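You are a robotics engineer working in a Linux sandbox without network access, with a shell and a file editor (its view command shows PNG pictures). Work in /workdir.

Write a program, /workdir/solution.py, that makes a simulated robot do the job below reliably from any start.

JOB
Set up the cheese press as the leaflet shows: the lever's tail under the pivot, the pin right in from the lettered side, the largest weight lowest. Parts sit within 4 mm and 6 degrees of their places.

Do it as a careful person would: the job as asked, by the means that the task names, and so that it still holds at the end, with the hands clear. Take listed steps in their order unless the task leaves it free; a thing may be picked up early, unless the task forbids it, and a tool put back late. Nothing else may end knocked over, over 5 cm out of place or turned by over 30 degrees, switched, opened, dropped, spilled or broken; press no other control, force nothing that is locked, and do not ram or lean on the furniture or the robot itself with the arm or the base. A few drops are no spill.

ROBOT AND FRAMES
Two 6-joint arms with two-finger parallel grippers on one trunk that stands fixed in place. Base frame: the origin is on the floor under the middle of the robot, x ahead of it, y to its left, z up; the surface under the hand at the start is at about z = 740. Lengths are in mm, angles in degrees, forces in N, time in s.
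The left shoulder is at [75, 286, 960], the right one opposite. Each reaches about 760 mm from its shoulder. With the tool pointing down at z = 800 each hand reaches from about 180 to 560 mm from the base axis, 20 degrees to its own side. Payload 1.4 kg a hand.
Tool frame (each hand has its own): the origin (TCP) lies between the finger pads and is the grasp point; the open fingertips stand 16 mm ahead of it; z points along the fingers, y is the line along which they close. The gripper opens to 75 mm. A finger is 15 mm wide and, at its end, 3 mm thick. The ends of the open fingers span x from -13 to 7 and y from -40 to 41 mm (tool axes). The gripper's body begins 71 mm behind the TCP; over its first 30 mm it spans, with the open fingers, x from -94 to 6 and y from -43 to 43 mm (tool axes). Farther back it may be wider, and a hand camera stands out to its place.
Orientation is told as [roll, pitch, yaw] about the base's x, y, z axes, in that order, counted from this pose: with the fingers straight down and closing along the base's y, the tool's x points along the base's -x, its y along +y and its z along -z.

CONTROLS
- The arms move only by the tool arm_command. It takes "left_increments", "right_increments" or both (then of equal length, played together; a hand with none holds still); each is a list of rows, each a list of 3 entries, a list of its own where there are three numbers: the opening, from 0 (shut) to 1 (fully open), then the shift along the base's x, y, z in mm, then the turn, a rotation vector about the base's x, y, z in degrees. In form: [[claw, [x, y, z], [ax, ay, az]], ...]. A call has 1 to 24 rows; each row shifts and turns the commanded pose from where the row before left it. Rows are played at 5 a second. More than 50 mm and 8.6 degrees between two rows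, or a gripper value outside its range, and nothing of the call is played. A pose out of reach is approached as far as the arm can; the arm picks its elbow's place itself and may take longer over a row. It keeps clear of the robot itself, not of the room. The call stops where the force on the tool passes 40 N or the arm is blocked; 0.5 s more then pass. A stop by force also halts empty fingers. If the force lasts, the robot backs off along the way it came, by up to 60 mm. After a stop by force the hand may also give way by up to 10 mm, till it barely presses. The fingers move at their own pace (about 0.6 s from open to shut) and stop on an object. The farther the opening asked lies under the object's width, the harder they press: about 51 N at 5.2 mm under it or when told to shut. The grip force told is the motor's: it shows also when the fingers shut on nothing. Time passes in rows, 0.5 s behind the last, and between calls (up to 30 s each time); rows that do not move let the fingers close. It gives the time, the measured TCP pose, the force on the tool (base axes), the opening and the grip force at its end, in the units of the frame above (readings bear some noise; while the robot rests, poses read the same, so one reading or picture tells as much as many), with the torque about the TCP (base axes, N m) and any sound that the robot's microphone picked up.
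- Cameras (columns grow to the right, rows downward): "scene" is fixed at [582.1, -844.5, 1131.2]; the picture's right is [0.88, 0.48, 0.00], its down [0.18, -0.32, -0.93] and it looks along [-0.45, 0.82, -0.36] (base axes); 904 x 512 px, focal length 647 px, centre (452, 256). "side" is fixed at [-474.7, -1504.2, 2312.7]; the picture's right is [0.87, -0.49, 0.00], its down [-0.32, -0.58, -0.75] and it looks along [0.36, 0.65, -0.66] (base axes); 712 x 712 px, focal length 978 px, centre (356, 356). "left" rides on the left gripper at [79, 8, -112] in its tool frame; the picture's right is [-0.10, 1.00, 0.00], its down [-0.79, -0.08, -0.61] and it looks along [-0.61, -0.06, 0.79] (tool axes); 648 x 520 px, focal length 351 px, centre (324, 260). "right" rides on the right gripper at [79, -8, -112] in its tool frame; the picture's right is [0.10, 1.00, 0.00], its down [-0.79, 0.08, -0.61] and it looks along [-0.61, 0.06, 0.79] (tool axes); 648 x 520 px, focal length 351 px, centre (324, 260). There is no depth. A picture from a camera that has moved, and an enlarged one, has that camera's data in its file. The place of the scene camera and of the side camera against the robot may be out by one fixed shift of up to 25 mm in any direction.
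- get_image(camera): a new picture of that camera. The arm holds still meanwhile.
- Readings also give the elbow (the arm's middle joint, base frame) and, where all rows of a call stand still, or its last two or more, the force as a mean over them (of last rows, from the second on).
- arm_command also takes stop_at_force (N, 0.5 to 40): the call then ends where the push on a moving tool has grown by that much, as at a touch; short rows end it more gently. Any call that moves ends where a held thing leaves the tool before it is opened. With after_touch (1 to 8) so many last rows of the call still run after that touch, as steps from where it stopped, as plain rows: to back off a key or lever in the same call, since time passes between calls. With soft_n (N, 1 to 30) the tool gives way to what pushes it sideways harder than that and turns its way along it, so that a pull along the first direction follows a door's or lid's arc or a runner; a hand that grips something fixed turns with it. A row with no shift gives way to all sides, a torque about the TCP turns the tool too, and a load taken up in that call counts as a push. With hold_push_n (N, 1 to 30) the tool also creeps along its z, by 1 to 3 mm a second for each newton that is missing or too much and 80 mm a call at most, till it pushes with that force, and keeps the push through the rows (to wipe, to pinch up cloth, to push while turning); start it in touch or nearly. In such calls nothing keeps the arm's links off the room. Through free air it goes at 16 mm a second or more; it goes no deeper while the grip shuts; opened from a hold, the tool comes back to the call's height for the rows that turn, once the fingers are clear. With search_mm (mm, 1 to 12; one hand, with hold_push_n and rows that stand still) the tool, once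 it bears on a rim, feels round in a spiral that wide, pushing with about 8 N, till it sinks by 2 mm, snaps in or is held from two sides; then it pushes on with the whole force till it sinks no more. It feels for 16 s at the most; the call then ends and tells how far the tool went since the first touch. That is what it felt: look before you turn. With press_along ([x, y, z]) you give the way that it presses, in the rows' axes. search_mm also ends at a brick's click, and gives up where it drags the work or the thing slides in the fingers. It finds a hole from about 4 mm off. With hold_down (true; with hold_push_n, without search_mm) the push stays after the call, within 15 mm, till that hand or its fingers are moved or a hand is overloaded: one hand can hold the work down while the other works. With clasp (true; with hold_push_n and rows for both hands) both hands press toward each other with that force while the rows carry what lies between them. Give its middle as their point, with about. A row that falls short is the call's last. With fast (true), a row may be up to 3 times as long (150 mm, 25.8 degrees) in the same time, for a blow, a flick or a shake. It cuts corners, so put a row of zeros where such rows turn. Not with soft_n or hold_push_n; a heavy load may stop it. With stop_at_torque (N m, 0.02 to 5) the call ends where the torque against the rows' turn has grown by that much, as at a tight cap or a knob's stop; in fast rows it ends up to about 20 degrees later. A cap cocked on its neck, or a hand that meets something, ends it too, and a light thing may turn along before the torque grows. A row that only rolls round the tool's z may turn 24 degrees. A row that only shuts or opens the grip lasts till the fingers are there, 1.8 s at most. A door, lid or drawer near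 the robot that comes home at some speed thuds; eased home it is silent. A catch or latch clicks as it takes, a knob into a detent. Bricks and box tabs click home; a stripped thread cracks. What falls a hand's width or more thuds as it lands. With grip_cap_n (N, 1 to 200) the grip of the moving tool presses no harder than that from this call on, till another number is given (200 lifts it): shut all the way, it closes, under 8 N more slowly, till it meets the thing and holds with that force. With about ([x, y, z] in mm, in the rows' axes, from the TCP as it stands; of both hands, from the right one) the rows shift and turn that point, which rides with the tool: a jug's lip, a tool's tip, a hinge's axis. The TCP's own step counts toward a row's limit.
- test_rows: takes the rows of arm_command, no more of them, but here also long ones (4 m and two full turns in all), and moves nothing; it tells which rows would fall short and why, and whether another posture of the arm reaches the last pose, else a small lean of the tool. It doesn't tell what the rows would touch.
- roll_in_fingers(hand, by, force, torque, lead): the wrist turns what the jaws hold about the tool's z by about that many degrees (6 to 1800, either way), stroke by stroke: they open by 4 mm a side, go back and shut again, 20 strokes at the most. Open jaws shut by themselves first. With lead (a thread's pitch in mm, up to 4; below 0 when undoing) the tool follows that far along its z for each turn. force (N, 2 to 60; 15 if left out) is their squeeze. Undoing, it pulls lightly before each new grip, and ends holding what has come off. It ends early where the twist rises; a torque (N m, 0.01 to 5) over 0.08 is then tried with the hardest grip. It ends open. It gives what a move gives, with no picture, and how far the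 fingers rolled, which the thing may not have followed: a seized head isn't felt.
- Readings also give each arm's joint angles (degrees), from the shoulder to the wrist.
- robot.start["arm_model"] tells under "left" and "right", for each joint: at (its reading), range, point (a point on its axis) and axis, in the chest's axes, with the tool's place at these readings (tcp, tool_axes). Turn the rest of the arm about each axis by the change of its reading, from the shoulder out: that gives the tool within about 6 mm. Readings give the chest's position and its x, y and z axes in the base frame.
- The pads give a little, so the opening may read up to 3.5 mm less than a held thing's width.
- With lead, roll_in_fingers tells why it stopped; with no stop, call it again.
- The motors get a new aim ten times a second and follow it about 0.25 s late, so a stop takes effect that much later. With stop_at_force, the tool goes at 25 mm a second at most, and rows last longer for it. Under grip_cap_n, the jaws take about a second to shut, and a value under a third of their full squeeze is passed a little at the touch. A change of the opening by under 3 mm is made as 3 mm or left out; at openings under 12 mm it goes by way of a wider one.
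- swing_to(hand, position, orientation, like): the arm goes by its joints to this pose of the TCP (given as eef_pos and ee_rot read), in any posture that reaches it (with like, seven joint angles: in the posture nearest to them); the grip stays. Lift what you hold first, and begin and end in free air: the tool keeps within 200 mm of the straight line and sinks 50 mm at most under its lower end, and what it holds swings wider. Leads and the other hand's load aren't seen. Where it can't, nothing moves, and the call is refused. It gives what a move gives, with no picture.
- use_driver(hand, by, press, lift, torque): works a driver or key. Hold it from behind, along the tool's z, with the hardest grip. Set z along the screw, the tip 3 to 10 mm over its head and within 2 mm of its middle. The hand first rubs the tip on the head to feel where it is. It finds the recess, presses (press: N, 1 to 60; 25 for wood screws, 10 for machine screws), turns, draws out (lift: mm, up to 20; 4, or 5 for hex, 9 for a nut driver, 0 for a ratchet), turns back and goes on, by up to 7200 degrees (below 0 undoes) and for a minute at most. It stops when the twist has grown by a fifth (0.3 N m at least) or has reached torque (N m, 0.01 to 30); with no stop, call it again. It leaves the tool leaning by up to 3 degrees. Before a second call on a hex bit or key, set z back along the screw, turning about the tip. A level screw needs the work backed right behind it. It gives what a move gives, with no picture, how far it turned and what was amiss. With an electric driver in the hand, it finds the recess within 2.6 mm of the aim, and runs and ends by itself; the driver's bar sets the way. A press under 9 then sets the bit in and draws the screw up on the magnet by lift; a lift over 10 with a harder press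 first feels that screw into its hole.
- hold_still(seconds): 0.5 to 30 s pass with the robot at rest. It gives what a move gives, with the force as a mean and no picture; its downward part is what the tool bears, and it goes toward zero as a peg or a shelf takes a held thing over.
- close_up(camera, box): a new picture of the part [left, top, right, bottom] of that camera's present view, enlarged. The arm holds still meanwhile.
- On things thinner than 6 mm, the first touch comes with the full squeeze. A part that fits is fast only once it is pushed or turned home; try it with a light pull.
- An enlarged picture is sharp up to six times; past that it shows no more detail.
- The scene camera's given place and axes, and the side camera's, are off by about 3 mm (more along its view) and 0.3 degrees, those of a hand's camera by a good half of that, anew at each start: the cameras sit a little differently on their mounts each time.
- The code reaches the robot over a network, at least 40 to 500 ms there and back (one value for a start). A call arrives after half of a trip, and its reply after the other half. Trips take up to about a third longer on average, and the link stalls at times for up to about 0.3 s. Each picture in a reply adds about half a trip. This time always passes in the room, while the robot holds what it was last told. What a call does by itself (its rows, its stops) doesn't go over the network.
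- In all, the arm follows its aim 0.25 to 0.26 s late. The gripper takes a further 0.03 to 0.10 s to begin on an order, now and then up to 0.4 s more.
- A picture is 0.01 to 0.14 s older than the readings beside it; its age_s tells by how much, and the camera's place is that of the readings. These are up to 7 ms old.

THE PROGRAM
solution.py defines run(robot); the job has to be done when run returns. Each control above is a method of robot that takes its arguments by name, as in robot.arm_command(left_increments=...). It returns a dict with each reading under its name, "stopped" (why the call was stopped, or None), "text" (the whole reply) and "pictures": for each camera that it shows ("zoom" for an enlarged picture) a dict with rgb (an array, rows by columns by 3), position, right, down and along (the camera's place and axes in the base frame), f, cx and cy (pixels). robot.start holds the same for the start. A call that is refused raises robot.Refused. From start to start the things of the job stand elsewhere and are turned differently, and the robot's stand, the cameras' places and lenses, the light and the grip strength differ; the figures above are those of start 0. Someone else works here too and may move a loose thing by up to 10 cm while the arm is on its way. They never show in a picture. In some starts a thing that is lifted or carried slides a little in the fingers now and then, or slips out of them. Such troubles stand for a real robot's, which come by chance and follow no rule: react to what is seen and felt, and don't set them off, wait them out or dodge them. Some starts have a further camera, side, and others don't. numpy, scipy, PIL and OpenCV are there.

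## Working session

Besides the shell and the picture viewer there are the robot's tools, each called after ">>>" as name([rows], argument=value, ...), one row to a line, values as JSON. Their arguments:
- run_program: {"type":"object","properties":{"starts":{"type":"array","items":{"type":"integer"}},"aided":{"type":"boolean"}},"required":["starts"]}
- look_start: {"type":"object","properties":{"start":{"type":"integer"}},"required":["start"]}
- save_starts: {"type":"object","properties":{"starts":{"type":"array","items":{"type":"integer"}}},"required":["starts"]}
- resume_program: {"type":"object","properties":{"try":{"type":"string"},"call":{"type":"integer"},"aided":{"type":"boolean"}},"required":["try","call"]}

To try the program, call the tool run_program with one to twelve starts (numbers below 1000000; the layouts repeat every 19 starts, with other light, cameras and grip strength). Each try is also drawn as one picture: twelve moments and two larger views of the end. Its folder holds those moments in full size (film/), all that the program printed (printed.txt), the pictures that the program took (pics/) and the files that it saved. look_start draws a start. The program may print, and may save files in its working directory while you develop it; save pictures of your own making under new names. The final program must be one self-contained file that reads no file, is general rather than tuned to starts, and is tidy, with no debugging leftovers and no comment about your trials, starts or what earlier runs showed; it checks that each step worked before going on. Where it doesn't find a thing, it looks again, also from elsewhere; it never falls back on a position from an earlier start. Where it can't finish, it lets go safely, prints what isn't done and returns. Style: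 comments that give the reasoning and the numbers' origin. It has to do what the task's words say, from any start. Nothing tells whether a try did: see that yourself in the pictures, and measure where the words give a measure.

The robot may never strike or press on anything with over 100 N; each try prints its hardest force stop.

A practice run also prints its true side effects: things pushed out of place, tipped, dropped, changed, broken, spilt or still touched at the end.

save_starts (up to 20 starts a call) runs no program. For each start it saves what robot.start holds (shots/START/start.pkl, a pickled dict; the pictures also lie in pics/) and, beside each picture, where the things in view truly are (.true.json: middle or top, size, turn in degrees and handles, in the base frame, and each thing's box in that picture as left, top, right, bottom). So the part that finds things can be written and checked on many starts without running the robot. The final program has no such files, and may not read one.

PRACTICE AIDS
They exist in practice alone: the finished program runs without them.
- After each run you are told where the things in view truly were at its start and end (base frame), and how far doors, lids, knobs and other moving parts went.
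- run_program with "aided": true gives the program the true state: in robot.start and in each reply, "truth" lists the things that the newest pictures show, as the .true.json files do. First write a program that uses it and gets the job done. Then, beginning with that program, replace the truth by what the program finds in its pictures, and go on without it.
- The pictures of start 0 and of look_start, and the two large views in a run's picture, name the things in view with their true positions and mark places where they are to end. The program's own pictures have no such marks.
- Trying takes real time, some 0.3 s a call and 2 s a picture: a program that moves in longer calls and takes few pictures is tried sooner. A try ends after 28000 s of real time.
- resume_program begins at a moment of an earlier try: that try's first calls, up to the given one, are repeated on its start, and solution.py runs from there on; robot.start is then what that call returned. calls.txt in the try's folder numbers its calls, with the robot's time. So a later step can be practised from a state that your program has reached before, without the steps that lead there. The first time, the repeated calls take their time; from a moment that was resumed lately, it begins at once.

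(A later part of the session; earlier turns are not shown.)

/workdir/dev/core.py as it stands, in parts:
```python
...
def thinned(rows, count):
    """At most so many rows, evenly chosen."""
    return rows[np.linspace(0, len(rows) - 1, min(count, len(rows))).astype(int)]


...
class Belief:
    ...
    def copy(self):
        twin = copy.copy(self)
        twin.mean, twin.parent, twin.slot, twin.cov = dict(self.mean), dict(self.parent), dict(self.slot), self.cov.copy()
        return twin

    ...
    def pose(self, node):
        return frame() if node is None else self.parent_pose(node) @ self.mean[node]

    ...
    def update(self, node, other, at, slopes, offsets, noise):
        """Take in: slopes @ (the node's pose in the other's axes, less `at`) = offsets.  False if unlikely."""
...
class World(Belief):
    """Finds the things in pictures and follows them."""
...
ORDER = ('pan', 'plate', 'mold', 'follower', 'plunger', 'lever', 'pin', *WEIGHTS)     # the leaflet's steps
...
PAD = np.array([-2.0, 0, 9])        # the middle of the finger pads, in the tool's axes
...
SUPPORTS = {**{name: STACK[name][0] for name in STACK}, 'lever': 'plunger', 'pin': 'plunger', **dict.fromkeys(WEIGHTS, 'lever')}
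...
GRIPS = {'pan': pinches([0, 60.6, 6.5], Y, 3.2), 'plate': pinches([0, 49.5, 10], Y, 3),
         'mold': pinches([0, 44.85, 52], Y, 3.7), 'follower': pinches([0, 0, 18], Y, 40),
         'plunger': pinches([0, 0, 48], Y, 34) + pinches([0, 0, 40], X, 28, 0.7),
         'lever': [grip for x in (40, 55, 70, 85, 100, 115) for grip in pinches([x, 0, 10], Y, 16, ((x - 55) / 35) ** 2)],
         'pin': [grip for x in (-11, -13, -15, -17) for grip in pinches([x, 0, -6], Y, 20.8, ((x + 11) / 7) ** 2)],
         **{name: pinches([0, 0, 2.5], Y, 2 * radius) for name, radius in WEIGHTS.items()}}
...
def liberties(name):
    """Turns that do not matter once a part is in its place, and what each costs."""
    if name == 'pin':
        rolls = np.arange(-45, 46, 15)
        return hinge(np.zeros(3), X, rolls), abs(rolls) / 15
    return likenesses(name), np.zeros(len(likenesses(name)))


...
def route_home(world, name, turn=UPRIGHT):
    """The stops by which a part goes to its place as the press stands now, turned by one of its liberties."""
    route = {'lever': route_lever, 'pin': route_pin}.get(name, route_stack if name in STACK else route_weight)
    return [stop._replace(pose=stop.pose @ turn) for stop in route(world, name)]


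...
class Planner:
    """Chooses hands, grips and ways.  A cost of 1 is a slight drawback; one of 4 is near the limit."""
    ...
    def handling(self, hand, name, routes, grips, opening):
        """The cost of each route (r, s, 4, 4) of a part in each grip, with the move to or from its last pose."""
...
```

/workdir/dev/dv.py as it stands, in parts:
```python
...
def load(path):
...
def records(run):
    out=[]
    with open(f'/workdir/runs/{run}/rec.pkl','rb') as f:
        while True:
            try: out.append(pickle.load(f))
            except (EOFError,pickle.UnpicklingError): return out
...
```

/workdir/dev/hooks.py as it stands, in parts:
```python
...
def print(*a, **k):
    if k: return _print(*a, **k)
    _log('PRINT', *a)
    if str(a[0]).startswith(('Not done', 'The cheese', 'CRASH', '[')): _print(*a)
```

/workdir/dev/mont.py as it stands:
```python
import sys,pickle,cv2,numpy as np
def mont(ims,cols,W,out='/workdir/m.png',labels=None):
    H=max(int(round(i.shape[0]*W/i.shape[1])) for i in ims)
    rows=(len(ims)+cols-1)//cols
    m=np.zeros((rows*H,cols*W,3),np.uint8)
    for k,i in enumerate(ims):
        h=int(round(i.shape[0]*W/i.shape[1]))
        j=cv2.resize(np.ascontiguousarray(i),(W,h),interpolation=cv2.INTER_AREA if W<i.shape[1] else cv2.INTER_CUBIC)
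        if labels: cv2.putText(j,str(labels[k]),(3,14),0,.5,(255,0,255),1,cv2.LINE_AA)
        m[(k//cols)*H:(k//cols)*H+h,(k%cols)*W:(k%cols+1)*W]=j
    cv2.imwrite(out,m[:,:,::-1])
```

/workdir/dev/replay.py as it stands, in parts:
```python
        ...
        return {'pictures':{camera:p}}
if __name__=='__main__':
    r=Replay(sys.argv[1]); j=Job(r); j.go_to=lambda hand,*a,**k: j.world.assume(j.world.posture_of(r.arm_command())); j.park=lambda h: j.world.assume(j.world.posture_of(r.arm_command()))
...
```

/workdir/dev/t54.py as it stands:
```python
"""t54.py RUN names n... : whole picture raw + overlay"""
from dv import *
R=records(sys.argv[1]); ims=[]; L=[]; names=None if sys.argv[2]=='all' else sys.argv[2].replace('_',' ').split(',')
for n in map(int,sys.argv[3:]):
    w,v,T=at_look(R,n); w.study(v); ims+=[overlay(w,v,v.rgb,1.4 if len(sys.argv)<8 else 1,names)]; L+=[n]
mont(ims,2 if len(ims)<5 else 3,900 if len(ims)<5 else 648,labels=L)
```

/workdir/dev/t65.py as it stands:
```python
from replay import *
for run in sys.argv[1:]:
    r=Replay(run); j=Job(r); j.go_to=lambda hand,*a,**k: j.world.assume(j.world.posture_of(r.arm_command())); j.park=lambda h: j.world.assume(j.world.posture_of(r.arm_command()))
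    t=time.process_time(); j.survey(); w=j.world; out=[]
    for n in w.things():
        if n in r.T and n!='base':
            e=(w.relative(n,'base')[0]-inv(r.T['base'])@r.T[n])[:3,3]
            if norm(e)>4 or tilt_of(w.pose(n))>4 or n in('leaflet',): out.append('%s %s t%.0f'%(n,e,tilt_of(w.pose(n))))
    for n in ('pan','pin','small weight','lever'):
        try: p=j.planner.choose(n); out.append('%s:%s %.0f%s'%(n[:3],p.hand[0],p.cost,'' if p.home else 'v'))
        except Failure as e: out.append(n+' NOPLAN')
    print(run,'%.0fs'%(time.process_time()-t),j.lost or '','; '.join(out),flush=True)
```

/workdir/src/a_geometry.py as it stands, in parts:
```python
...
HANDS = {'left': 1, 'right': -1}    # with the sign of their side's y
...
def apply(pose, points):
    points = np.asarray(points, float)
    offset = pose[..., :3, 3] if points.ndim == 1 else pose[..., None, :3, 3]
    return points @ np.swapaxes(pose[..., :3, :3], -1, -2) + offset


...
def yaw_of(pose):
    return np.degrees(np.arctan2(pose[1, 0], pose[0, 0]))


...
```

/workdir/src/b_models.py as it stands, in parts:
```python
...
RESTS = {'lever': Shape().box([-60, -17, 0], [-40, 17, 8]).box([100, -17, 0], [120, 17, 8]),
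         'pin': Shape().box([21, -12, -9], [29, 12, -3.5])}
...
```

View /workdir/m.png

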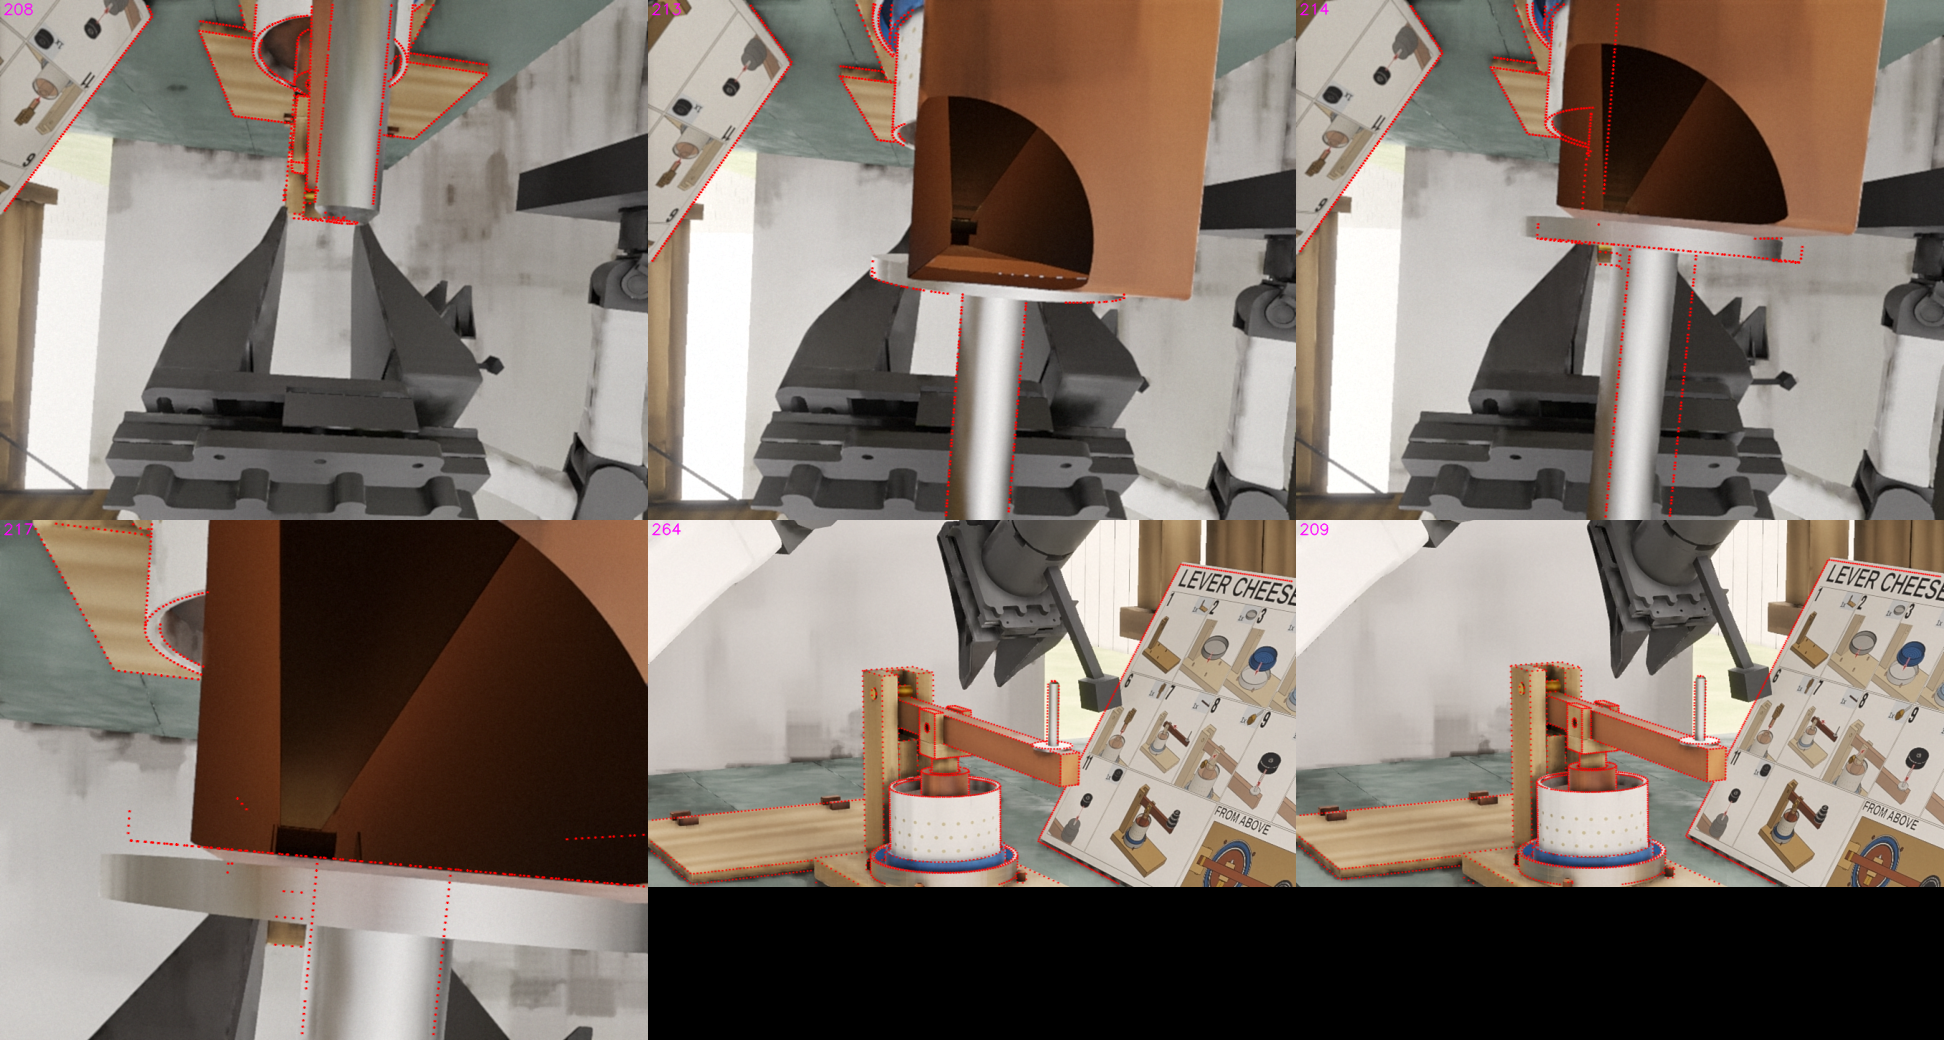

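```bash
cd /workdir; cat /tmp/a.txt /tmp/b.txt; cat > dev/t66.py <<'E'
import sys,re,glob,numpy as np
np.set_printoptions(suppress=True,precision=1)
for d in sorted(sum([glob.glob(f'/workdir/runs/{r}*') for r in sys.argv[2:]],[])):
    cur=None;E=[];on=False;wide=0
    def out():
        if E: print(d[-11:],cur,'n',len(E),'mean',np.mean(E,0),'sd',np.std(E,0),'wide',wide)
    for l in open(d+'/log.txt'):
        if 'PLAN' in l:
            out();E=[];wide=0; cur=re.sub(r' +',' ',l.split('PLAN')[1].strip()); on=cur.startswith(sys.argv[1]) and 'home' in cur
        elif on and ' step ' in l and 'est-true' in l: E.append([float(x) for x in l.split('est-true [')[1].split(']')[0].split()])
        elif on and 'wide' in l: wide+=1
    out()
E
python3 dev/t66.py lever 021 022; python3 dev/t66.py pin 021 022
```

```text
022_start2 44s  leaflet [-1.   0.3 -0.7] t0; pan:l 0; pin:r 2; sma:r 9v; lever NOPLAN
/021_start0 lever right cost 0.0 home pad [52.8 0.5 21.1] lean 32 n 88 mean [-88.6  -5.   -3.5] sd [13.5  5.   3.2] wide 1
021_start10 lever left cost 0.0 home pad [55.1 -0.1 17.6] lean 13 n 23 mean [1.3 1.1 0.1] sd [2.2 0.5 3.3] wide 0
021_start10 lever left cost 0.1 home pad [55. 0. 18.2] lean 12 n 5 mean [ 1.   1.2 -0.8] sd [0.5 0.5 0.8] wide 0
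021_start10 lever left cost 0.1 home pad [55. 0. 18.2] lean 12 n 5 mean [ 1.6  0.9 -0.9] sd [0.6 0.2 0.9] wide 0
021_start10 lever left cost 1.1 home pad [40. 0. 19.] lean 22 n 5 mean [ 1.1  1.2 -0.7] sd [0.4 0.3 1.1] wide 0
021_start10 lever left cost 1.0 home pad [40. 0. 18.2] lean 12 n 5 mean [ 1.8  1.3 -1.1] sd [0.9 0.4 0.8] wide 0
021_start10 lever left cost 0.9 home pad [40. 0. 19.] lean 22 n 6 mean [ 1.   1.2 -0.4] sd [0.9 0.3 1.3] wide 0
021_start10 lever left cost 2.2 home pad [40. 0. 19.5] lean 30 n 10 mean [ 2.6  2.1 -1. ] sd [1.1 0.4 1. ] wide 0
021_start10 lever left cost 0.1 home pad [55. 0. 18.2] lean 12 n 9 mean [ 3.7  1.1 -1.4] sd [0.8 0.4 0.7] wide 0
021_start10 lever left cost 0.1 home pad [55. 0. 18.2] lean 12 n 5 mean [ 1.7  0.6 -0.9] sd [0.4 0.5 0.9] wide 0
021_start10 lever left cost 0.1 home pad [55. 0. 18.2] lean 12 n 3 mean [ 2.5  1.  -0.9] sd [0.8 0.6 0.7] wide 0
021_start10 lever left cost 1.2 home pad [55. 0. 18.2] lean 12 n 9 mean [ 2.3  0.8 -1.4] sd [1.  0.5 1. ] wide 0
021_start11 lever right cost 0.0 home pad [55.9 0. 19. ] lean 22 n 38 mean [ 1.5 -0.2 -0.3] sd [1.9 0.4 2.4] wide 0
/021_start3 lever right cost 0.1 home pad [58.2 0.1 21.2] lean 30 n 35 mean [ 1.6  0.3 -0.6] sd [2.2 0.4 2.5] wide 0
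/021_start3 lever right cost 0.7 home pad [55. 0. 19.5] lean 30 n 7 mean [ 2.   0.1 -1. ] sd [0.7 0.7 1.5] wide 4
/021_start3 lever right cost 0.6 home pad [55. 0. 19.5] lean 30 n 6 mean [ 1.6  0.4 -0.6] sd [0.6 0.3 1. ] wide 4
/021_start3 lever right cost 1.7 home pad [55. 0. 19.5] lean 30 n 6 mean [ 2.3  0.  -0.5] sd [0.7 0.4 1.1] wide 0
/021_start3 lever right cost 0.6 home pad [55. 0. 19.5] lean 30 n 9 mean [ 2.1  0.2 -1. ] sd [1.2 0.6 1.1] wide 0
/021_start3 lever right cost 0.6 home pad [55. 0. 19.5] lean 30 n 7 mean [ 2.3  0.1 -0.3] sd [0.8 0.6 1.3] wide 0
/021_start3 lever right cost 1.4 home pad [55. 0. 19.5] lean 30 n 6 mean [ 2.1  0.5 -0.4] sd [1.2 0.5 1.5] wide 0
/021_start3 lever right cost 1.8 home pad [40. 0. 19.5] lean 30 n 8 mean [ 2.6 -0.8 -0.5] sd [0.9 0.6 1.3] wide 0
/021_start3 lever right cost 2.7 home pad [40. 0. 19.5] lean 30 n 6 mean [ 2.  -0.5 -0.2] sd [1.2 0.7 1. ] wide 0
/021_start3 lever right cost 1.4 home pad [40. 0. 19.5] lean 30 n 10 mean [ 2.7 -0.8 -0.4] sd [1.2 0.7 1.1] wide 0
/021_start3 lever right cost 2.7 home pad [55. 0. 19.5] lean 30 n 5 mean [2.2 0.4 0.2] sd [0.7 0.3 0.8] wide 0
/021_start5 lever left cost 0.2 home pad [40.6 -0.2 18.3] lean 30 n 23 mean [ 2.6  1.  -1.2] sd [2.5 0.6 2.8] wide 0
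/021_start5 lever left cost 1.0 home pad [40. 0. 19.5] lean 30 n 4 mean [ 3.4  1.2 -4.1] sd [0.1 0.1 1. ] wide 52
/021_start5 lever left cost 1.4 home pad [40. 0. 19.5] lean 30 n 10 mean [ 1.9  1.4 -1.7] sd [0.4 0.3 1. ] wide 0
/021_start5 lever left cost 1.6 home pad [40. 0. 19.5] lean 30 n 6 mean [ 2.4  1.  -1.1] sd [0.6 0.4 1.4] wide 0
/021_start6 lever left cost 0.1 home pad [54.4 0.1 18.6] lean 12 n 18 mean [ 2.5 -0.5 -1.7] sd [2.  0.5 2.6] wide 0
/021_start6 lever left cost 0.5 home pad [55. 0. 18.2] lean 12 n 4 mean [ 1.7 -0.4 -0.6] sd [0.8 0.6 1.1] wide 0
/021_start6 lever left cost 0.5 home pad [55. 0. 18.2] lean 12 n 4 mean [ 1.7 -0.4 -0.1] sd [0.9 0.6 0.7] wide 0
/021_start6 lever left cost 0.6 home pad [55. 0. 18.2] lean 12 n 3 mean [ 2.  -0.1 -0.4] sd [0.6 0.4 1.1] wide 0
/021_start6 lever left cost 0.4 home pad [55. 0. 18.2] lean 12 n 3 mean [ 2.1 -0.3 -0.5] sd [0.4 0.6 1.2] wide 0
/022_start0 lever left cost 0.1 home pad [54.5 -0.1 19.3] lean 30 n 28 mean [ 2.1  0.4 -0.4] sd [2.8 0.5 3.1] wide 0
022_start10 lever left cost 0.0 home pad [55.5 -0.1 17.9] lean 12 n 29 mean [ 1.7  0.9 -0.6] sd [2.2 0.5 2.7] wide 0
022_start10 lever left cost 0.1 home pad [55. 0. 18.2] lean 12 n 7 mean [ 1.2  0.8 -0.1] sd [0.7 0.5 0.5] wide 0
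022_start11 lever right cost 0.0 home pad [53.9 0. 17.7] lean 22 n 22 mean [ 1.4 -0.4 -1. ] sd [1.9 0.4 2.6] wide 0
022_start12 lever right cost 0.9 home pad [69.8 -0.5 20. ] lean 55 n 32 mean [-0.2  0.6 -1. ] sd [2.8 0.5 2.6] wide 2
022_start12 lever right cost 5.1 home pad [70. 0. 19.9] lean 55 n 11 mean [-3.4 -1.8 -7.7] sd [1.2 0.7 3.1] wide 20
022_start12 lever right cost 7.6 home pad [70. 0. 19.9] lean 55 n 9 mean [-1.8  2.1  0.7] sd [1.  0.3 1.1] wide 0
/022_start2 lever right cost 0.1 home pad [70.8 0. 19.6] lean 37 n 20 mean [ 2.1 -0.4 -1.5] sd [2.  0.5 2.8] wide 0
/022_start3 lever right cost 0.2 home pad [57.2 0.2 18.4] lean 30 n 27 mean [ 3.5 -1.3 -3.1] sd [3.2 0.7 2.5] wide 0
/022_start3 lever right cost 0.9 home pad [55. 0. 19.5] lean 30 n 8 mean [-0.4 -1.3 -0.7] sd [0.5 0.4 0.4] wide 0
/022_start3 lever right cost 1.0 home pad [40. 0. 19.5] lean 30 n 10 mean [-0.7 -0.7 -0.7] sd [0.8 0.4 0.8] wide 0
/022_start3 lever right cost 1.5 home pad [40. 0. 19.5] lean 30 n 8 mean [ 0.5 -1.1 -1. ] sd [0.7 0.5 0.8] wide 0
/022_start3 lever right cost 2.5 home pad [40. 0. 19.5] lean 30 n 5 mean [ 1.2 -1.1 -0.2] sd [0.4 0.3 0.9] wide 0
/022_start3 lever right cost 0.8 home pad [55. 0. 19.5] lean 30 n 10 mean [ 4.4 -0.8  0. ] sd [0.9 0.4 1.2] wide 0
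/022_start5 lever left cost 0.1 home pad [40.4 -0.1 17.9] lean 30 n 25 mean [ 2.   1.3 -1.2] sd [2.2 0.4 2.3] wide 0
/022_start5 lever left cost 1.0 home pad [40. 0. 19.5] lean 30 n 6 mean [ 2.2  1.6 -0.3] sd [0.6 0.3 0.9] wide 0
/022_start5 lever left cost 1.0 home pad [40. 0. 19.5] lean 30 n 6 mean [1.6 1.3 0.1] sd [0.6 0.2 0.6] wide 0
/022_start8 lever left cost 0.0 home pad [70.3 -0.2 20. ] lean 30 n 17 mean [ 1.6  0.1 -2. ] sd [2.4 0.4 2.5] wide 0
021_start10 pin right cost 0.6 home pad [-9.1 0.1 2.2] lean 23 n 12 mean [-0.7 -0.1  0.9] sd [0.4 0.3 0.6] wide 0
021_start10 pin left cost 0.1 home pad [-9. 0. 2.2] lean 12 n 8 mean [0.1 1.1 1.5] sd [0.6 0.8 0.4] wide 1
021_start10 pin left cost 0.5 home pad [-12. 0. 0.8] lean -0 n 7 mean [-0.3 -0.3  0.3] sd [0.3 0.3 0.2] wide 0
021_start10 pin left cost 0.1 home pad [-9. 0. 2.2] lean 12 n 7 mean [-1.3  1.   0.8] sd [0.3 0.3 0.5] wide 0
021_start10 pin left cost 0.3 home pad [-12. 0. 0.8] lean -0 n 5 mean [-0.4  0.3  0.3] sd [0.2 0.1 0.4] wide 0
/021_start3 pin right cost 0.2 home pad [-11.4 0. 2.2] lean 31 n 13 mean [-0.2 -1.4  1. ] sd [0.3 0.7 0.6] wide 0
/021_start3 pin right cost 0.9 home pad [-12. 0. 3.5] lean 30 n 4 mean [-0.6 -1.7  1. ] sd [0.3 0.4 0.4] wide 1
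/021_start5 pin right cost 0.6 home pad [-9. 0.1 2.5] lean 23 n 12 mean [0.1 0.2 0.9] sd [0.2 0.5 0.4] wide 9
/021_start5 pin right cost 0.4 home pad [-9. 0. 2.2] lean 12 n 10 mean [ 0.  -0.3  0.7] sd [0.5 0.4 0.5] wide 23
/021_start5 pin right cost 2.3 home pad [-9. 0. 3.9] lean 55 n 8 mean [ 0.  -1.1  0.5] sd [0.8 0.4 0.5] wide 2
/021_start6 pin left cost 0.3 home pad [-8.3 0. 3. ] lean 30 n 12 mean [ 0.1 -1.7  1.3] sd [0.3 0.3 0.4] wide 0
/021_start6 pin left cost 1.5 home pad [-12. 0. 3.5] lean 30 n 8 mean [ 0.7 -2.1  1.4] sd [0.2 0.3 0.6] wide 0
022_start10 pin right cost 1.5 home pad [-14.9 -0. 3. ] lean 22 n 8 mean [-0.7  0.2  0.8] sd [0.3 0.3 0.3] wide 0
022_start11 pin right cost 0.3 home pad [-14.8 -0. 1.4] lean 14 n 9 mean [-0.   0.7  0.9] sd [0.3 0.4 0.3] wide 0
022_start12 pin right cost 3.5 home pad [-8.3 -0. 3.5] lean 49 n 28 mean [ -2.3 -10.    0.8] sd [0.8 4.2 1.5] wide 12
/022_start2 pin right cost 0.2 home pad [-13.3 0. 3.4] lean 31 n 8 mean [0.3 0.6 0.8] sd [0.3 0.5 0.3] wide 0
/022_start3 pin right cost 0.0 home pad [-14.2 0.2 3.4] lean 38 n 13 mean [ 0.2 -2.   1.4] sd [0.3 0.6 0.4] wide 0
/022_start5 pin right cost 0.9 home pad [-14.7 0.1 2.2] lean 23 n 15 mean [-0.1  0.7  0.7] sd [0.4 0.4 0.5] wide 0
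/022_start8 pin right cost 1.7 home pad [-12.9 -0. 2.4] lean 30 n 8 mean [-0.1  0.7  0.7] sd [0.3 0.4 0.4] wide 6
```

```bash
cd /workdir; cat > dev/t67.py <<'E'
import sys,re,glob,numpy as np,collections
np.set_printoptions(suppress=True,precision=1)
D=collections.defaultdict(list)
for d in sorted(sum([glob.glob(f'/workdir/runs/{r}*') for r in sys.argv[1:]],[])):
    for l in open(d+'/log.txt'):
        for key in ('HOME','FINAL'):
            if key in l and 'est-true' in l:
                n=l.split(key)[1].split()[0]; t=[float(x) for x in l.split('true [')[1].split(']')[0].split()]; e=[float(x) for x in l.split('est-true [')[1].split(']')[0].split()]
                if max(map(abs,e))<9: D[key,n].append(t+e)
for k,v in sorted(D.items()): v=np.array(v); print(k,len(v),'true',v[:,:3].mean(0),v[:,:3].std(0),'err',v[:,3:].mean(0),v[:,3:].std(0))
E
python3 dev/t67.py 021 022; cat /tmp/a.txt /tmp/b.txt; python3 - <<'E'
import json,glob
for f in sorted(glob.glob('/workdir/shots/0/pics/*scene*.true.json'))[:1]:
    for t in json.load(open(f)) if isinstance(json.load(open(f)),list) else json.load(open(f)).values(): print(t)
E
```

```text
('FINAL', 'follower') 14 true [-0.1  0.9 75.9] [1.9 1.8 0.7] err [-0.5  0.  -0.1] [1.7 2.1 0.7]
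('FINAL', 'large') 9 true [171.5   1.2 160. ] [1.9 4.  0. ] err [-0.1  0.   0.6] [0.7 1.3 0.3]
('FINAL', 'lever') 10 true [  1.5   0.1 136.1] [1.3 1.6 0.3] err [-0.5  0.2  1.7] [0.6 0.8 0.1]
('FINAL', 'medium') 9 true [171.7   1.3 174. ] [1.7 4.1 0. ] err [-0.1 -0.2  0.8] [0.9 1.6 0.2]
('FINAL', 'mold') 14 true [-0.2  0.7 31.2] [1.5 1.6 0.8] err [-0.  -0.2 -0.4] [1.5 2.2 0.8]
('FINAL', 'pan') 14 true [-0.1  0.3 22.2] [1.2 1.1 0.8] err [-0.3 -0.4 -0.9] [1.4 1.8 0.7]
('FINAL', 'pin') 9 true [  1.  -17.6 149. ] [1.6 1.6 0. ] err [ 0.3 -0.4 -0.1] [0.8 0.8 0.4]
('FINAL', 'plate') 14 true [-0.2  0.5 26.2] [1.3 1.2 0.8] err [-0.4  0.3 -0.9] [1.8 2.4 0.9]
('FINAL', 'plunger') 11 true [ 0.5  0.7 87.2] [1.4 1.6 0.4] err [-0.5  0.3  0.7] [1.3 0.8 0.3]
('FINAL', 'small') 7 true [172.1   2.  188. ] [1.8 4.3 0. ] err [-0.3 -0.6  0.8] [0.9 1.3 0.2]
('HOME', 'follower') 15 true [-0.1  0.2 76. ] [0.8 0.9 0. ] err [ 0.4 -0.1  0.3] [0.5 0.7 0.2]
('HOME', 'large') 10 true [172.    2.2 161. ] [2.1 3.8 0. ] err [ 0.1 -0.   0.9] [0.6 1.  0.4]
('HOME', 'lever') 24 true [  1.7   0.1 137. ] [1.2 1.  0.2] err [-0.4  0.3  1.4] [1.2 0.6 0.3]
('HOME', 'medium') 9 true [171.7   0.7 174. ] [1.7 4.1 0. ] err [0.6 0.9 0.8] [1.1 1.7 0.9]
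('HOME', 'mold') 15 true [ 0.1  0.5 31. ] [1.4 1.5 0. ] err [0.4 0.2 0.2] [0.6 0.5 0.3]
('HOME', 'pan') 15 true [ 0.4 -0.4 22. ] [0.7 0.6 0. ] err [ 0.2  0.4 -0.5] [0.4 0.6 0.2]
('HOME', 'pin') 11 true [  1.2 -16.4 149.8] [1.5 1.8 0.4] err [ 0.6  0.1 -0.3] [0.6 0.9 0.4]
('HOME', 'plate') 15 true [ 0.8 -0.5 26. ] [0.7 1.1 0. ] err [ 0.2  0.5 -0.5] [0.6 0.6 0.7]
('HOME', 'plunger') 28 true [ 0.7  1.9 88. ] [1.2 2.  0. ] err [ 0.2 -0.2  0.6] [0.6 0.7 0.2]
('HOME', 'small') 7 true [172.1   2.  188. ] [1.8 4.3 0. ] err [-0.4 -0.6  0.8] [0.9 1.3 0.2]
022_start2 44s  leaflet [-1.   0.3 -0.7] t0; pan:l 0; pin:r 2; sma:r 9v; lever NOPLAN
0.0
[{'name': 'cheese press base', 'centre': [330.0, -42.0, 832.0], 'size': [320.0, 150.0, 185.0], 'yaw': -87.0, 'tilt': 0, 'foot_top_z': [740.0, 925.0], 'box': [473, 147, 647, 364]}, {'name': 'whey pan', 'centre': [222.0, 231.0, 759.0], 'size': [124.0, 124.0, 18.0], 'yaw': -88.0, 'tilt': 0, 'foot_top_z': [750.0, 768.0], 'box': [527, 208, 580, 239]}, {'name': 'draining plate', 'centre': [376.0, 237.0, 760.0], 'size': [115.0, 115.0, 20.0], 'yaw': -88.0, 'tilt': 0, 'foot_top_z': [750.0, 770.0], 'box': [616, 221, 686, 253]}, {'name': 'cheese mold', 'centre': [212.0, -296.0, 784.0], 'size': [93.0, 93.0, 68.0], 'yaw': -31.0, 'tilt': 0, 'foot_top_z': [750.0, 818.0], 'box': [351, 285, 437, 378]}, {'name': 'curd follower', 'centre': [335.0, -305.0, 768.0], 'size': [84.0, 84.0, 36.0], 'yaw': -90.0, 'tilt': 0, 'foot_top_z': [750.0, 786.0], 'box': [450, 350, 531, 413]}, {'name': 'forked plunger', 'centre': [420.0, -305.0, 788.0], 'size': [28.0, 34.0, 76.0], 'yaw': -90.0, 'tilt': 0, 'foot_top_z': [750.0, 826.0], 'box': [549, 334, 596, 408]}, {'name': 'press lever', 'centre': [292.0, 349.0, 787.0], 'size': [292.0, 30.0, 74.0], 'yaw': 2.0, 'tilt': 0, 'foot_top_z':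 [750.0, 824.0], 'box': [544, 185, 702, 229]}, {'name': 'plunger pin', 'centre': [207.0, -417.0, 759.0], 'size': [18.0, 21.0, 60.0], 'yaw': -90.0, 'tilt': 90, 'foot_top_z': [745.0, 773.0], 'box': [293, 384, 349, 413]}, {'name': 'large iron weight', 'centre': [285.0, -417.0, 757.0], 'size': [58.0, 58.0, 14.0], 'yaw': -90.0, 'tilt': 0, 'foot_top_z': [750.0, 764.0], 'box': [357, 403, 421, 454]}, {'name': 'medium iron weight', 'centre': [355.0, -417.0, 757.0], 'size': [48.0, 48.0, 14.0], 'yaw': -90.0, 'tilt': 0, 'foot_top_z': [750.0, 764.0], 'box': [428, 427, 483, 476]}, {'name': 'small iron weight', 'centre': [459.0, -382.0, 756.0], 'size': [38.0, 38.0, 14.0], 'yaw': 131.0, 'tilt': 32, 'foot_top_z': [736.0, 776.0], 'box': [559, 442, 606, 491]}, {'name': 'cheese press parts board', 'centre': [305.0, -355.0, 752.0], 'size': [220.0, 300.0, 24.0], 'yaw': -90.0, 'tilt': 0, 'foot_top_z': [740.0, 764.0], 'box': [250, 344, 620, 512]}, {'name': 'cheese press parts board', 'centre': [295.0, 264.0, 749.0], 'size': [220.0, 300.0, 18.0], 'yaw': -88.0, 'tilt': 0, 'foot_top_z': [740.0, 758.0], 'box': [506, 206, 704, 269]}, {'name': 'cheese press leaflet', 'centre': [581.0, -13.0, 873.0], 'size': [420.0, 193.0, 265.0], 'yaw': -90.0, 'tilt': 0, 'foot_top_z': [740.0, 1005.0], 'box': [655, 101, 889, 456]}, {'name': 'blue t-shirt', 'centre': [485.0, -616.0, 768.0], 'corners': [[394.0, -538.0, 753.0], [469.0, -727.0, 751.0], [602.0, -664.0, 747.0], [490.0, -516.0, 778.0]], 'top_z': 813.0, 'own_corners': [[422.0, -598.0, 742.0], [451.0, -685.0, 742.0], [481.0, -712.0, 741.0], [441.0, -534.0, 741.0]], 'lies_open': 0.2, 'neck': [585.0, -637.0, 742.0]}]
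```

```bash
cd /workdir/dev; ps aux | grep t65 | head -3; export OMP_NUM_THREADS=1; setsid nohup python3 t65.py 022_start{10,0,3,5} 021_start6 017_start4 022_start{8,11,12} 017_start{7,9} > /tmp/a.txt 2>&1 &
cd /workdir/dev; export OMP_NUM_THREADS=1; grep -E ' c(49[0-9]|50[0-3]) ' ../runs/022_start12/log.txt | cut -c12-170;  python3 t54.py 022_start12 all 268 270 274 276 278 284
```

```text
agent     9988  0.0  0.0   4320  2644 ?        S    10:50   0:00 grep t65
c492 look#265 r rightB:0.73 base:0.63 lever:0.71 large:0.77 pin:0.73 mediu:0.73 leafl:0.76 holde:0.68 small:0.70
c494 look#266 r rightB:0.65 lever:0.76 base:0.62 large:0.81 pin:0.62 mediu:0.71 holde:0.69 small:0.67 leafl:0.73
c496 look#267 r rightB:0.59 base:0.65 lever:0.73 large:0.65 pin:0.56 mediu:0.57 small:0.63 holde:0.82 leafl:0.85
c498 look#268 r rightB:0.58 lever:0.74 base:0.64 large:0.74 pin:0.64 mediu:0.57 small:0.72 holde:0.80 leafl:0.78
c500  grip 0 -> 19.2
c502 look#269 r rightB:0.74 base:0.63 lever:0.71 large:0.77 leafl:0.80 holde:0.71 pin:0.49!
c503 zoom#270 r large:0.82 rightB:0.83 holde:0.81 pin:0.52 leafl:0.70
c503 == bring pin
c503 PLAN pin right cost 3.5 home pad [-8.3 -0.   3.5] lean 49
```

View /workdir/m.png

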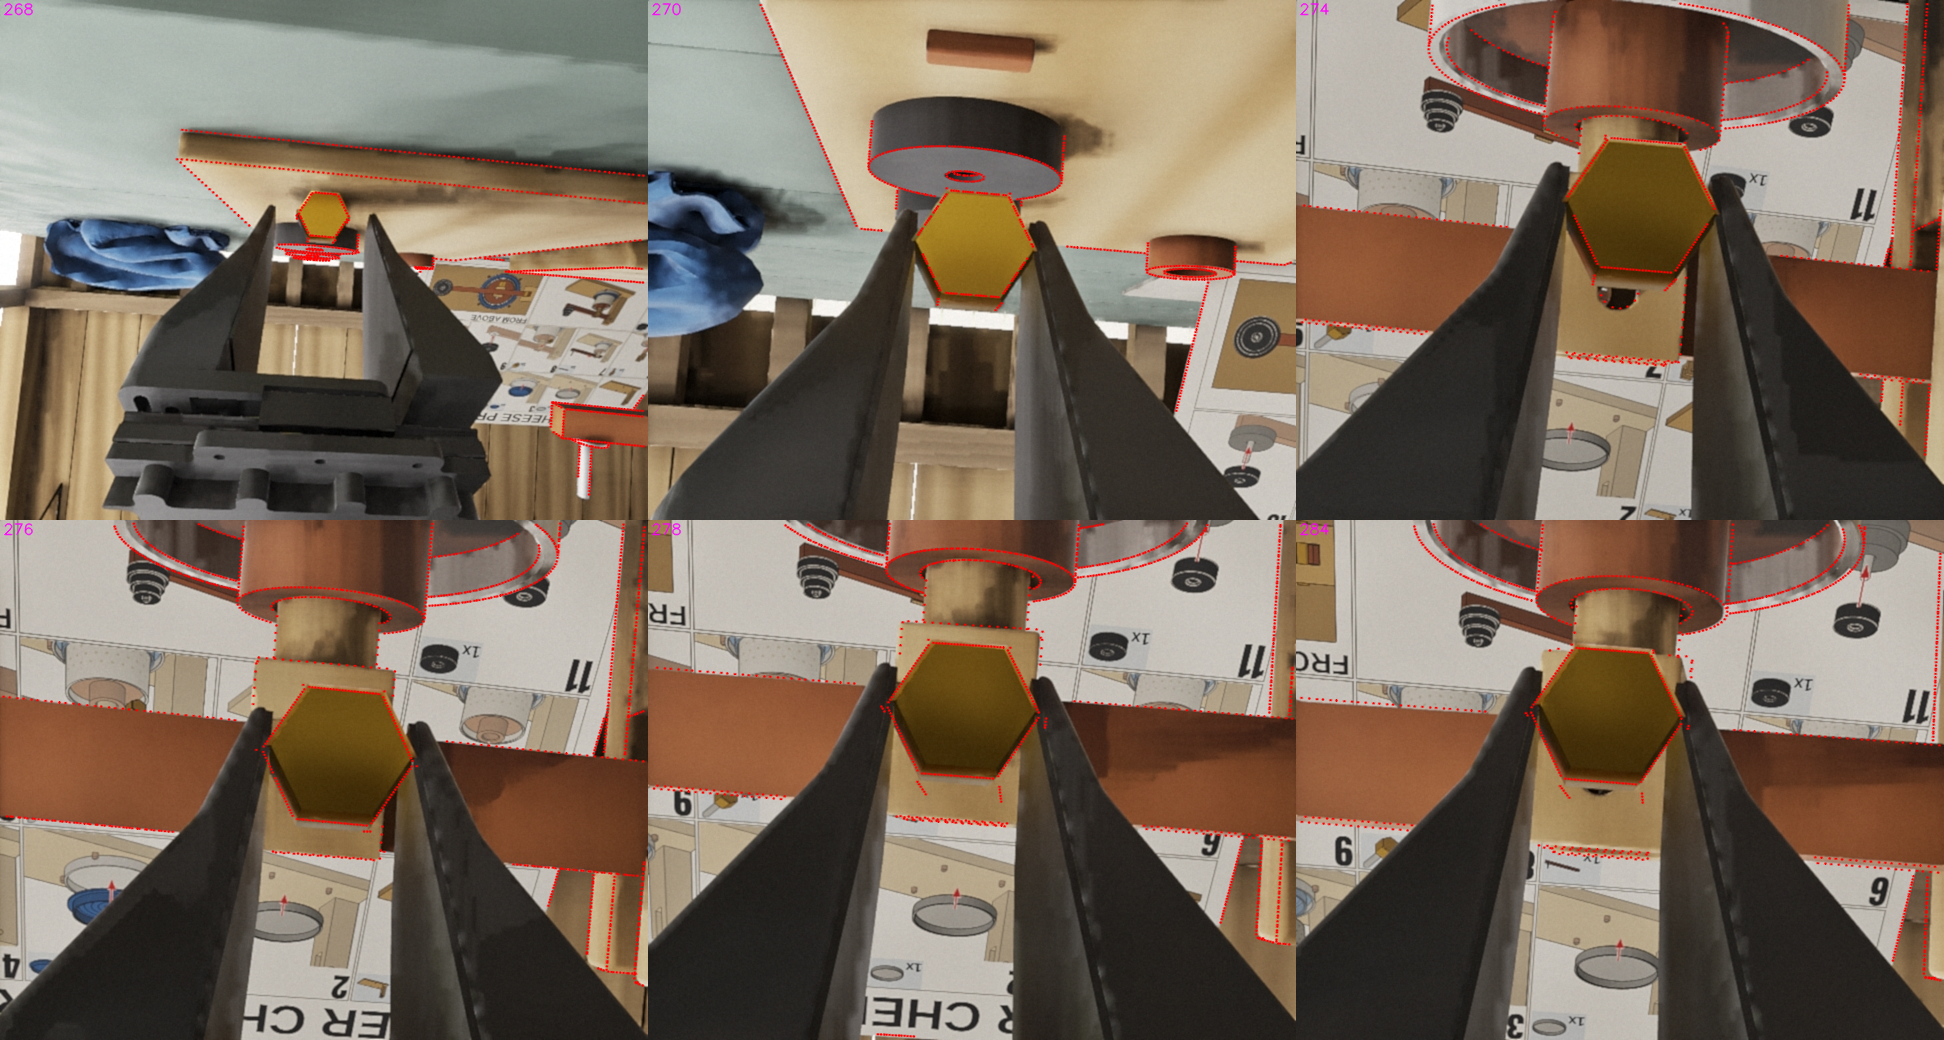

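```bash
cd /workdir/dev; export OMP_NUM_THREADS=1; cat > t68.py <<'E'
"""t68.py part RUN... : end costs of every grip for putting the part home"""
from dv import *
np.set_printoptions(suppress=True,precision=1,linewidth=200)
def world_before(run,name):
    R=records(run); S=[r for r in R if r[0]=='state']; prev=ORDER[ORDER.index(name)-1]
    st=[r for r in S if r[2]['parent'].get(prev)==SUPPORTS[prev] and r[2]['parent'].get(name) is None]
    w=World(R[0][1]); vars(w).update(copy.deepcopy(st[0][2])); p=Planner(w); p.fixtures+=[(s,S[0][2]['mean'][n]) for n,s in RESTS.items()]
    return w,p
if __name__=='__main__':
  name=sys.argv[1].replace('_',' ')
  for run in sys.argv[2:]:
    w,p=world_before(run,name); turns,extras=liberties(name); grips=[g for g in GRIPS[name] if g.firm]
    routes=thinned(np.array([s.pose for s in route_home(w,name)]),4)@turns[:,None]
    print(run,w.pose('base')[:2,3],round(yaw_of(w.pose('base'))))
    for hand in HANDS:
        c=(p.handling(hand,name,routes,grips,opening_to_leave)+extras[:,None]).min(0); out=[]
        for i in np.argsort(c+[g.cost for g in grips])[:14]:
            g=grips[i]; cam=apply(g.pose,w.mean[hand+' camera'][:3,3]); pad=apply(g.pose,PAD)
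            if np.isfinite(c[i]): out.append('%s%.0f/%.0f:%.1f+%.1f'%('+' if g.pose[0,0]>0 else '-',pad[0],np.degrees(np.arcsin(-g.pose[2,0])),c[i],g.cost))
        print('  ',hand[0],' '.join(out))
E
python3 t68.py lever 022_start{12,2,3,0,11}; python3 t68.py pin 022_start{12,2,3}; cat /tmp/a.txt /tmp/b.txt
```

```text
022_start12 [525.6  99.3] -87
   l 
   r +70/55:0.9+2.1 +55/55:1.3+1.9 +85/55:0.7+2.6 +40/55:1.8+2.1 +100/55:0.5+3.5 +85/48:2.9+2.2 +115/55:0.4+4.8 +70/48:3.7+1.6 +100/48:2.3+3.1 +115/48:1.9+4.4 -115/-25:5.3+3.3
022_start2 [504.9  -0.5] -88
   l 
   r -70/-25:0.1+0.6 -55/-25:0.3+0.4 +55/37:0.2+0.9 -85/-25:0.0+1.1 +70/37:0.1+1.0 +55/43:0.0+1.2 -70/-15:0.9+0.3 -40/-25:0.7+0.6 +40/43:0.0+1.3 +70/43:0.0+1.3 +55/48:0.0+1.4 -55/-15:1.3+0.1 -85/-15:0.6+0.9 +40/37:0.5+1.0
022_start3 [440.2 -66.5] -5
   l 
   r -55/30:0.1+0.6 -40/30:0.1+0.7 -70/30:0.6+0.7 -40/22:1.5+0.5 -85/30:2.1+1.3 -100/37:1.2+2.5 -55/22:3.8+0.3 -70/37:3.7+1.0 -115/43:0.8+4.1 -85/37:3.5+1.6 -115/37:1.4+3.8
022_start0 [327.2   9.7] -87
   l -55/30:0.1+0.6 -40/30:0.0+0.7 -40/22:0.3+0.5 -55/22:0.6+0.3 -70/30:0.3+0.7 -70/22:0.8+0.5 -85/30:0.5+1.3 -85/22:1.4+1.0 -100/30:0.7+2.2 -40/12:2.8+0.3 -100/37:1.2+2.5 -115/37:0.5+3.8 -115/30:0.9+3.5 -70/37:3.7+1.0
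   r +55/12:0.0+0.1 +55/-0:0.1+0.0 +70/-0:0.0+0.2 +40/12:0.0+0.3 +70/12:0.0+0.3 +55/22:0.0+0.3 +40/-0:0.3+0.2 +40/22:0.0+0.5 +70/22:0.0+0.5 +55/30:0.0+0.6 +85/-0:0.0+0.7 +70/30:0.0+0.7 +40/30:0.0+0.7 +85/12:0.0+0.8
022_start11 [432.8 -94.9] -178
   l +55/37:2.5+0.9 +70/37:2.5+1.0 +55/43:2.5+1.2 +70/43:2.4+1.3 +40/43:2.5+1.3 +55/48:2.4+1.4 +40/37:2.9+1.0 +70/48:2.3+1.6 +85/37:2.5+1.6 +40/48:2.4+1.6 +55/55:2.2+1.9 +85/30:2.9+1.3 +70/55:2.2+2.1 +70/30:3.5+0.7
   r +55/12:0.0+0.1 +55/-0:0.2+0.0 +70/-0:0.0+0.2 +40/12:0.0+0.3 +70/12:0.0+0.3 +55/22:0.0+0.3 +70/22:0.0+0.5 +40/22:0.0+0.5 +55/30:0.0+0.6 +85/-0:0.0+0.7 +40/-0:0.6+0.2 +70/30:0.0+0.7 +40/30:0.0+0.7 +85/12:0.0+0.8
022_start12 [526.   98.9] -87
   l --13/30:0.2+0.6 --13/37:0.0+0.9 --15/30:0.1+0.9 --11/37:0.3+0.9 --11/43:0.0+1.2 --15/22:0.5+0.6 --15/37:0.0+1.2 --17/22:0.2+1.0 --13/43:0.0+1.2 --17/30:0.1+1.3 --11/48:0.0+1.4 --15/43:0.0+1.5 --13/48:0.0+1.5 --17/37:0.0+1.6
   r --11/48:0.2+1.4 --13/48:0.1+1.5 --15/48:0.1+1.8 --11/37:1.1+0.9 --11/55:0.1+1.9 --13/37:1.0+0.9 --13/55:0.1+2.0 --11/43:1.0+1.2 --15/37:1.0+1.2 --17/48:0.1+2.2 --13/43:1.0+1.2 --15/55:0.1+2.2 --13/22:2.1+0.4 --15/43:1.0+1.5
022_start2 [505.1  -0.9] -88
   l --15/30:0.0+0.9 --13/30:0.3+0.6 --13/37:0.0+0.9 --11/43:0.0+1.2 --11/37:0.3+0.9 --15/37:0.0+1.2 --13/43:0.0+1.2 --17/30:0.0+1.3 --11/48:0.0+1.4 --15/43:0.0+1.5 --13/48:0.0+1.5 --17/37:0.0+1.6 --17/22:0.6+1.0 --15/48:0.0+1.8
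   r --15/30:0.0+0.9 --13/37:0.0+0.9 --15/37:0.0+1.2 --13/43:0.0+1.2 --17/30:0.0+1.3 --13/30:0.7+0.6 --11/43:0.3+1.2 --11/48:0.0+1.4 --15/43:0.0+1.5 --13/48:0.0+1.5 --17/37:0.0+1.6 --15/48:0.0+1.8 --11/37:0.9+0.9 --17/22:0.8+1.0
022_start3 [440.2 -66.4] -6
   l +-15/22:3.8+0.6 +-17/22:3.8+1.0 +-17/30:3.6+1.3 +-15/30:4.5+0.9 +-11/12:5.3+0.1 +-13/22:5.3+0.4 +-13/12:5.5+0.2 +-15/37:5.0+1.2 +-15/12:5.8+0.4 +-17/37:4.9+1.6 +-17/12:6.1+0.8
   r --15/30:0.0+0.9 --13/37:0.0+0.9 --17/22:0.0+1.0 --15/37:0.0+1.2 --13/43:0.0+1.2 +-11/-25:0.9+0.4 +-13/-25:0.8+0.5 --17/30:0.0+1.3 +-15/-25:0.7+0.7 --15/43:0.0+1.5 --13/48:0.0+1.5 --11/43:0.4+1.2 --11/48:0.1+1.4 --17/37:0.0+1.6
022_start10 95s  leaflet [ 3.3  9.8 -3.6] t0; pan:l 0; pin:r 8v; sma:r 9v; lev:l 15v
022_start2 44s  leaflet [-1.   0.3 -0.7] t0; pan:l 0; pin:r 2; sma:r 9v; lever NOPLAN
022_start8 59s  leaflet [-0.7  0.  -0.9] t0; pan:l 0; pin:r 5; sma:r 8v; lever NOPLAN
```

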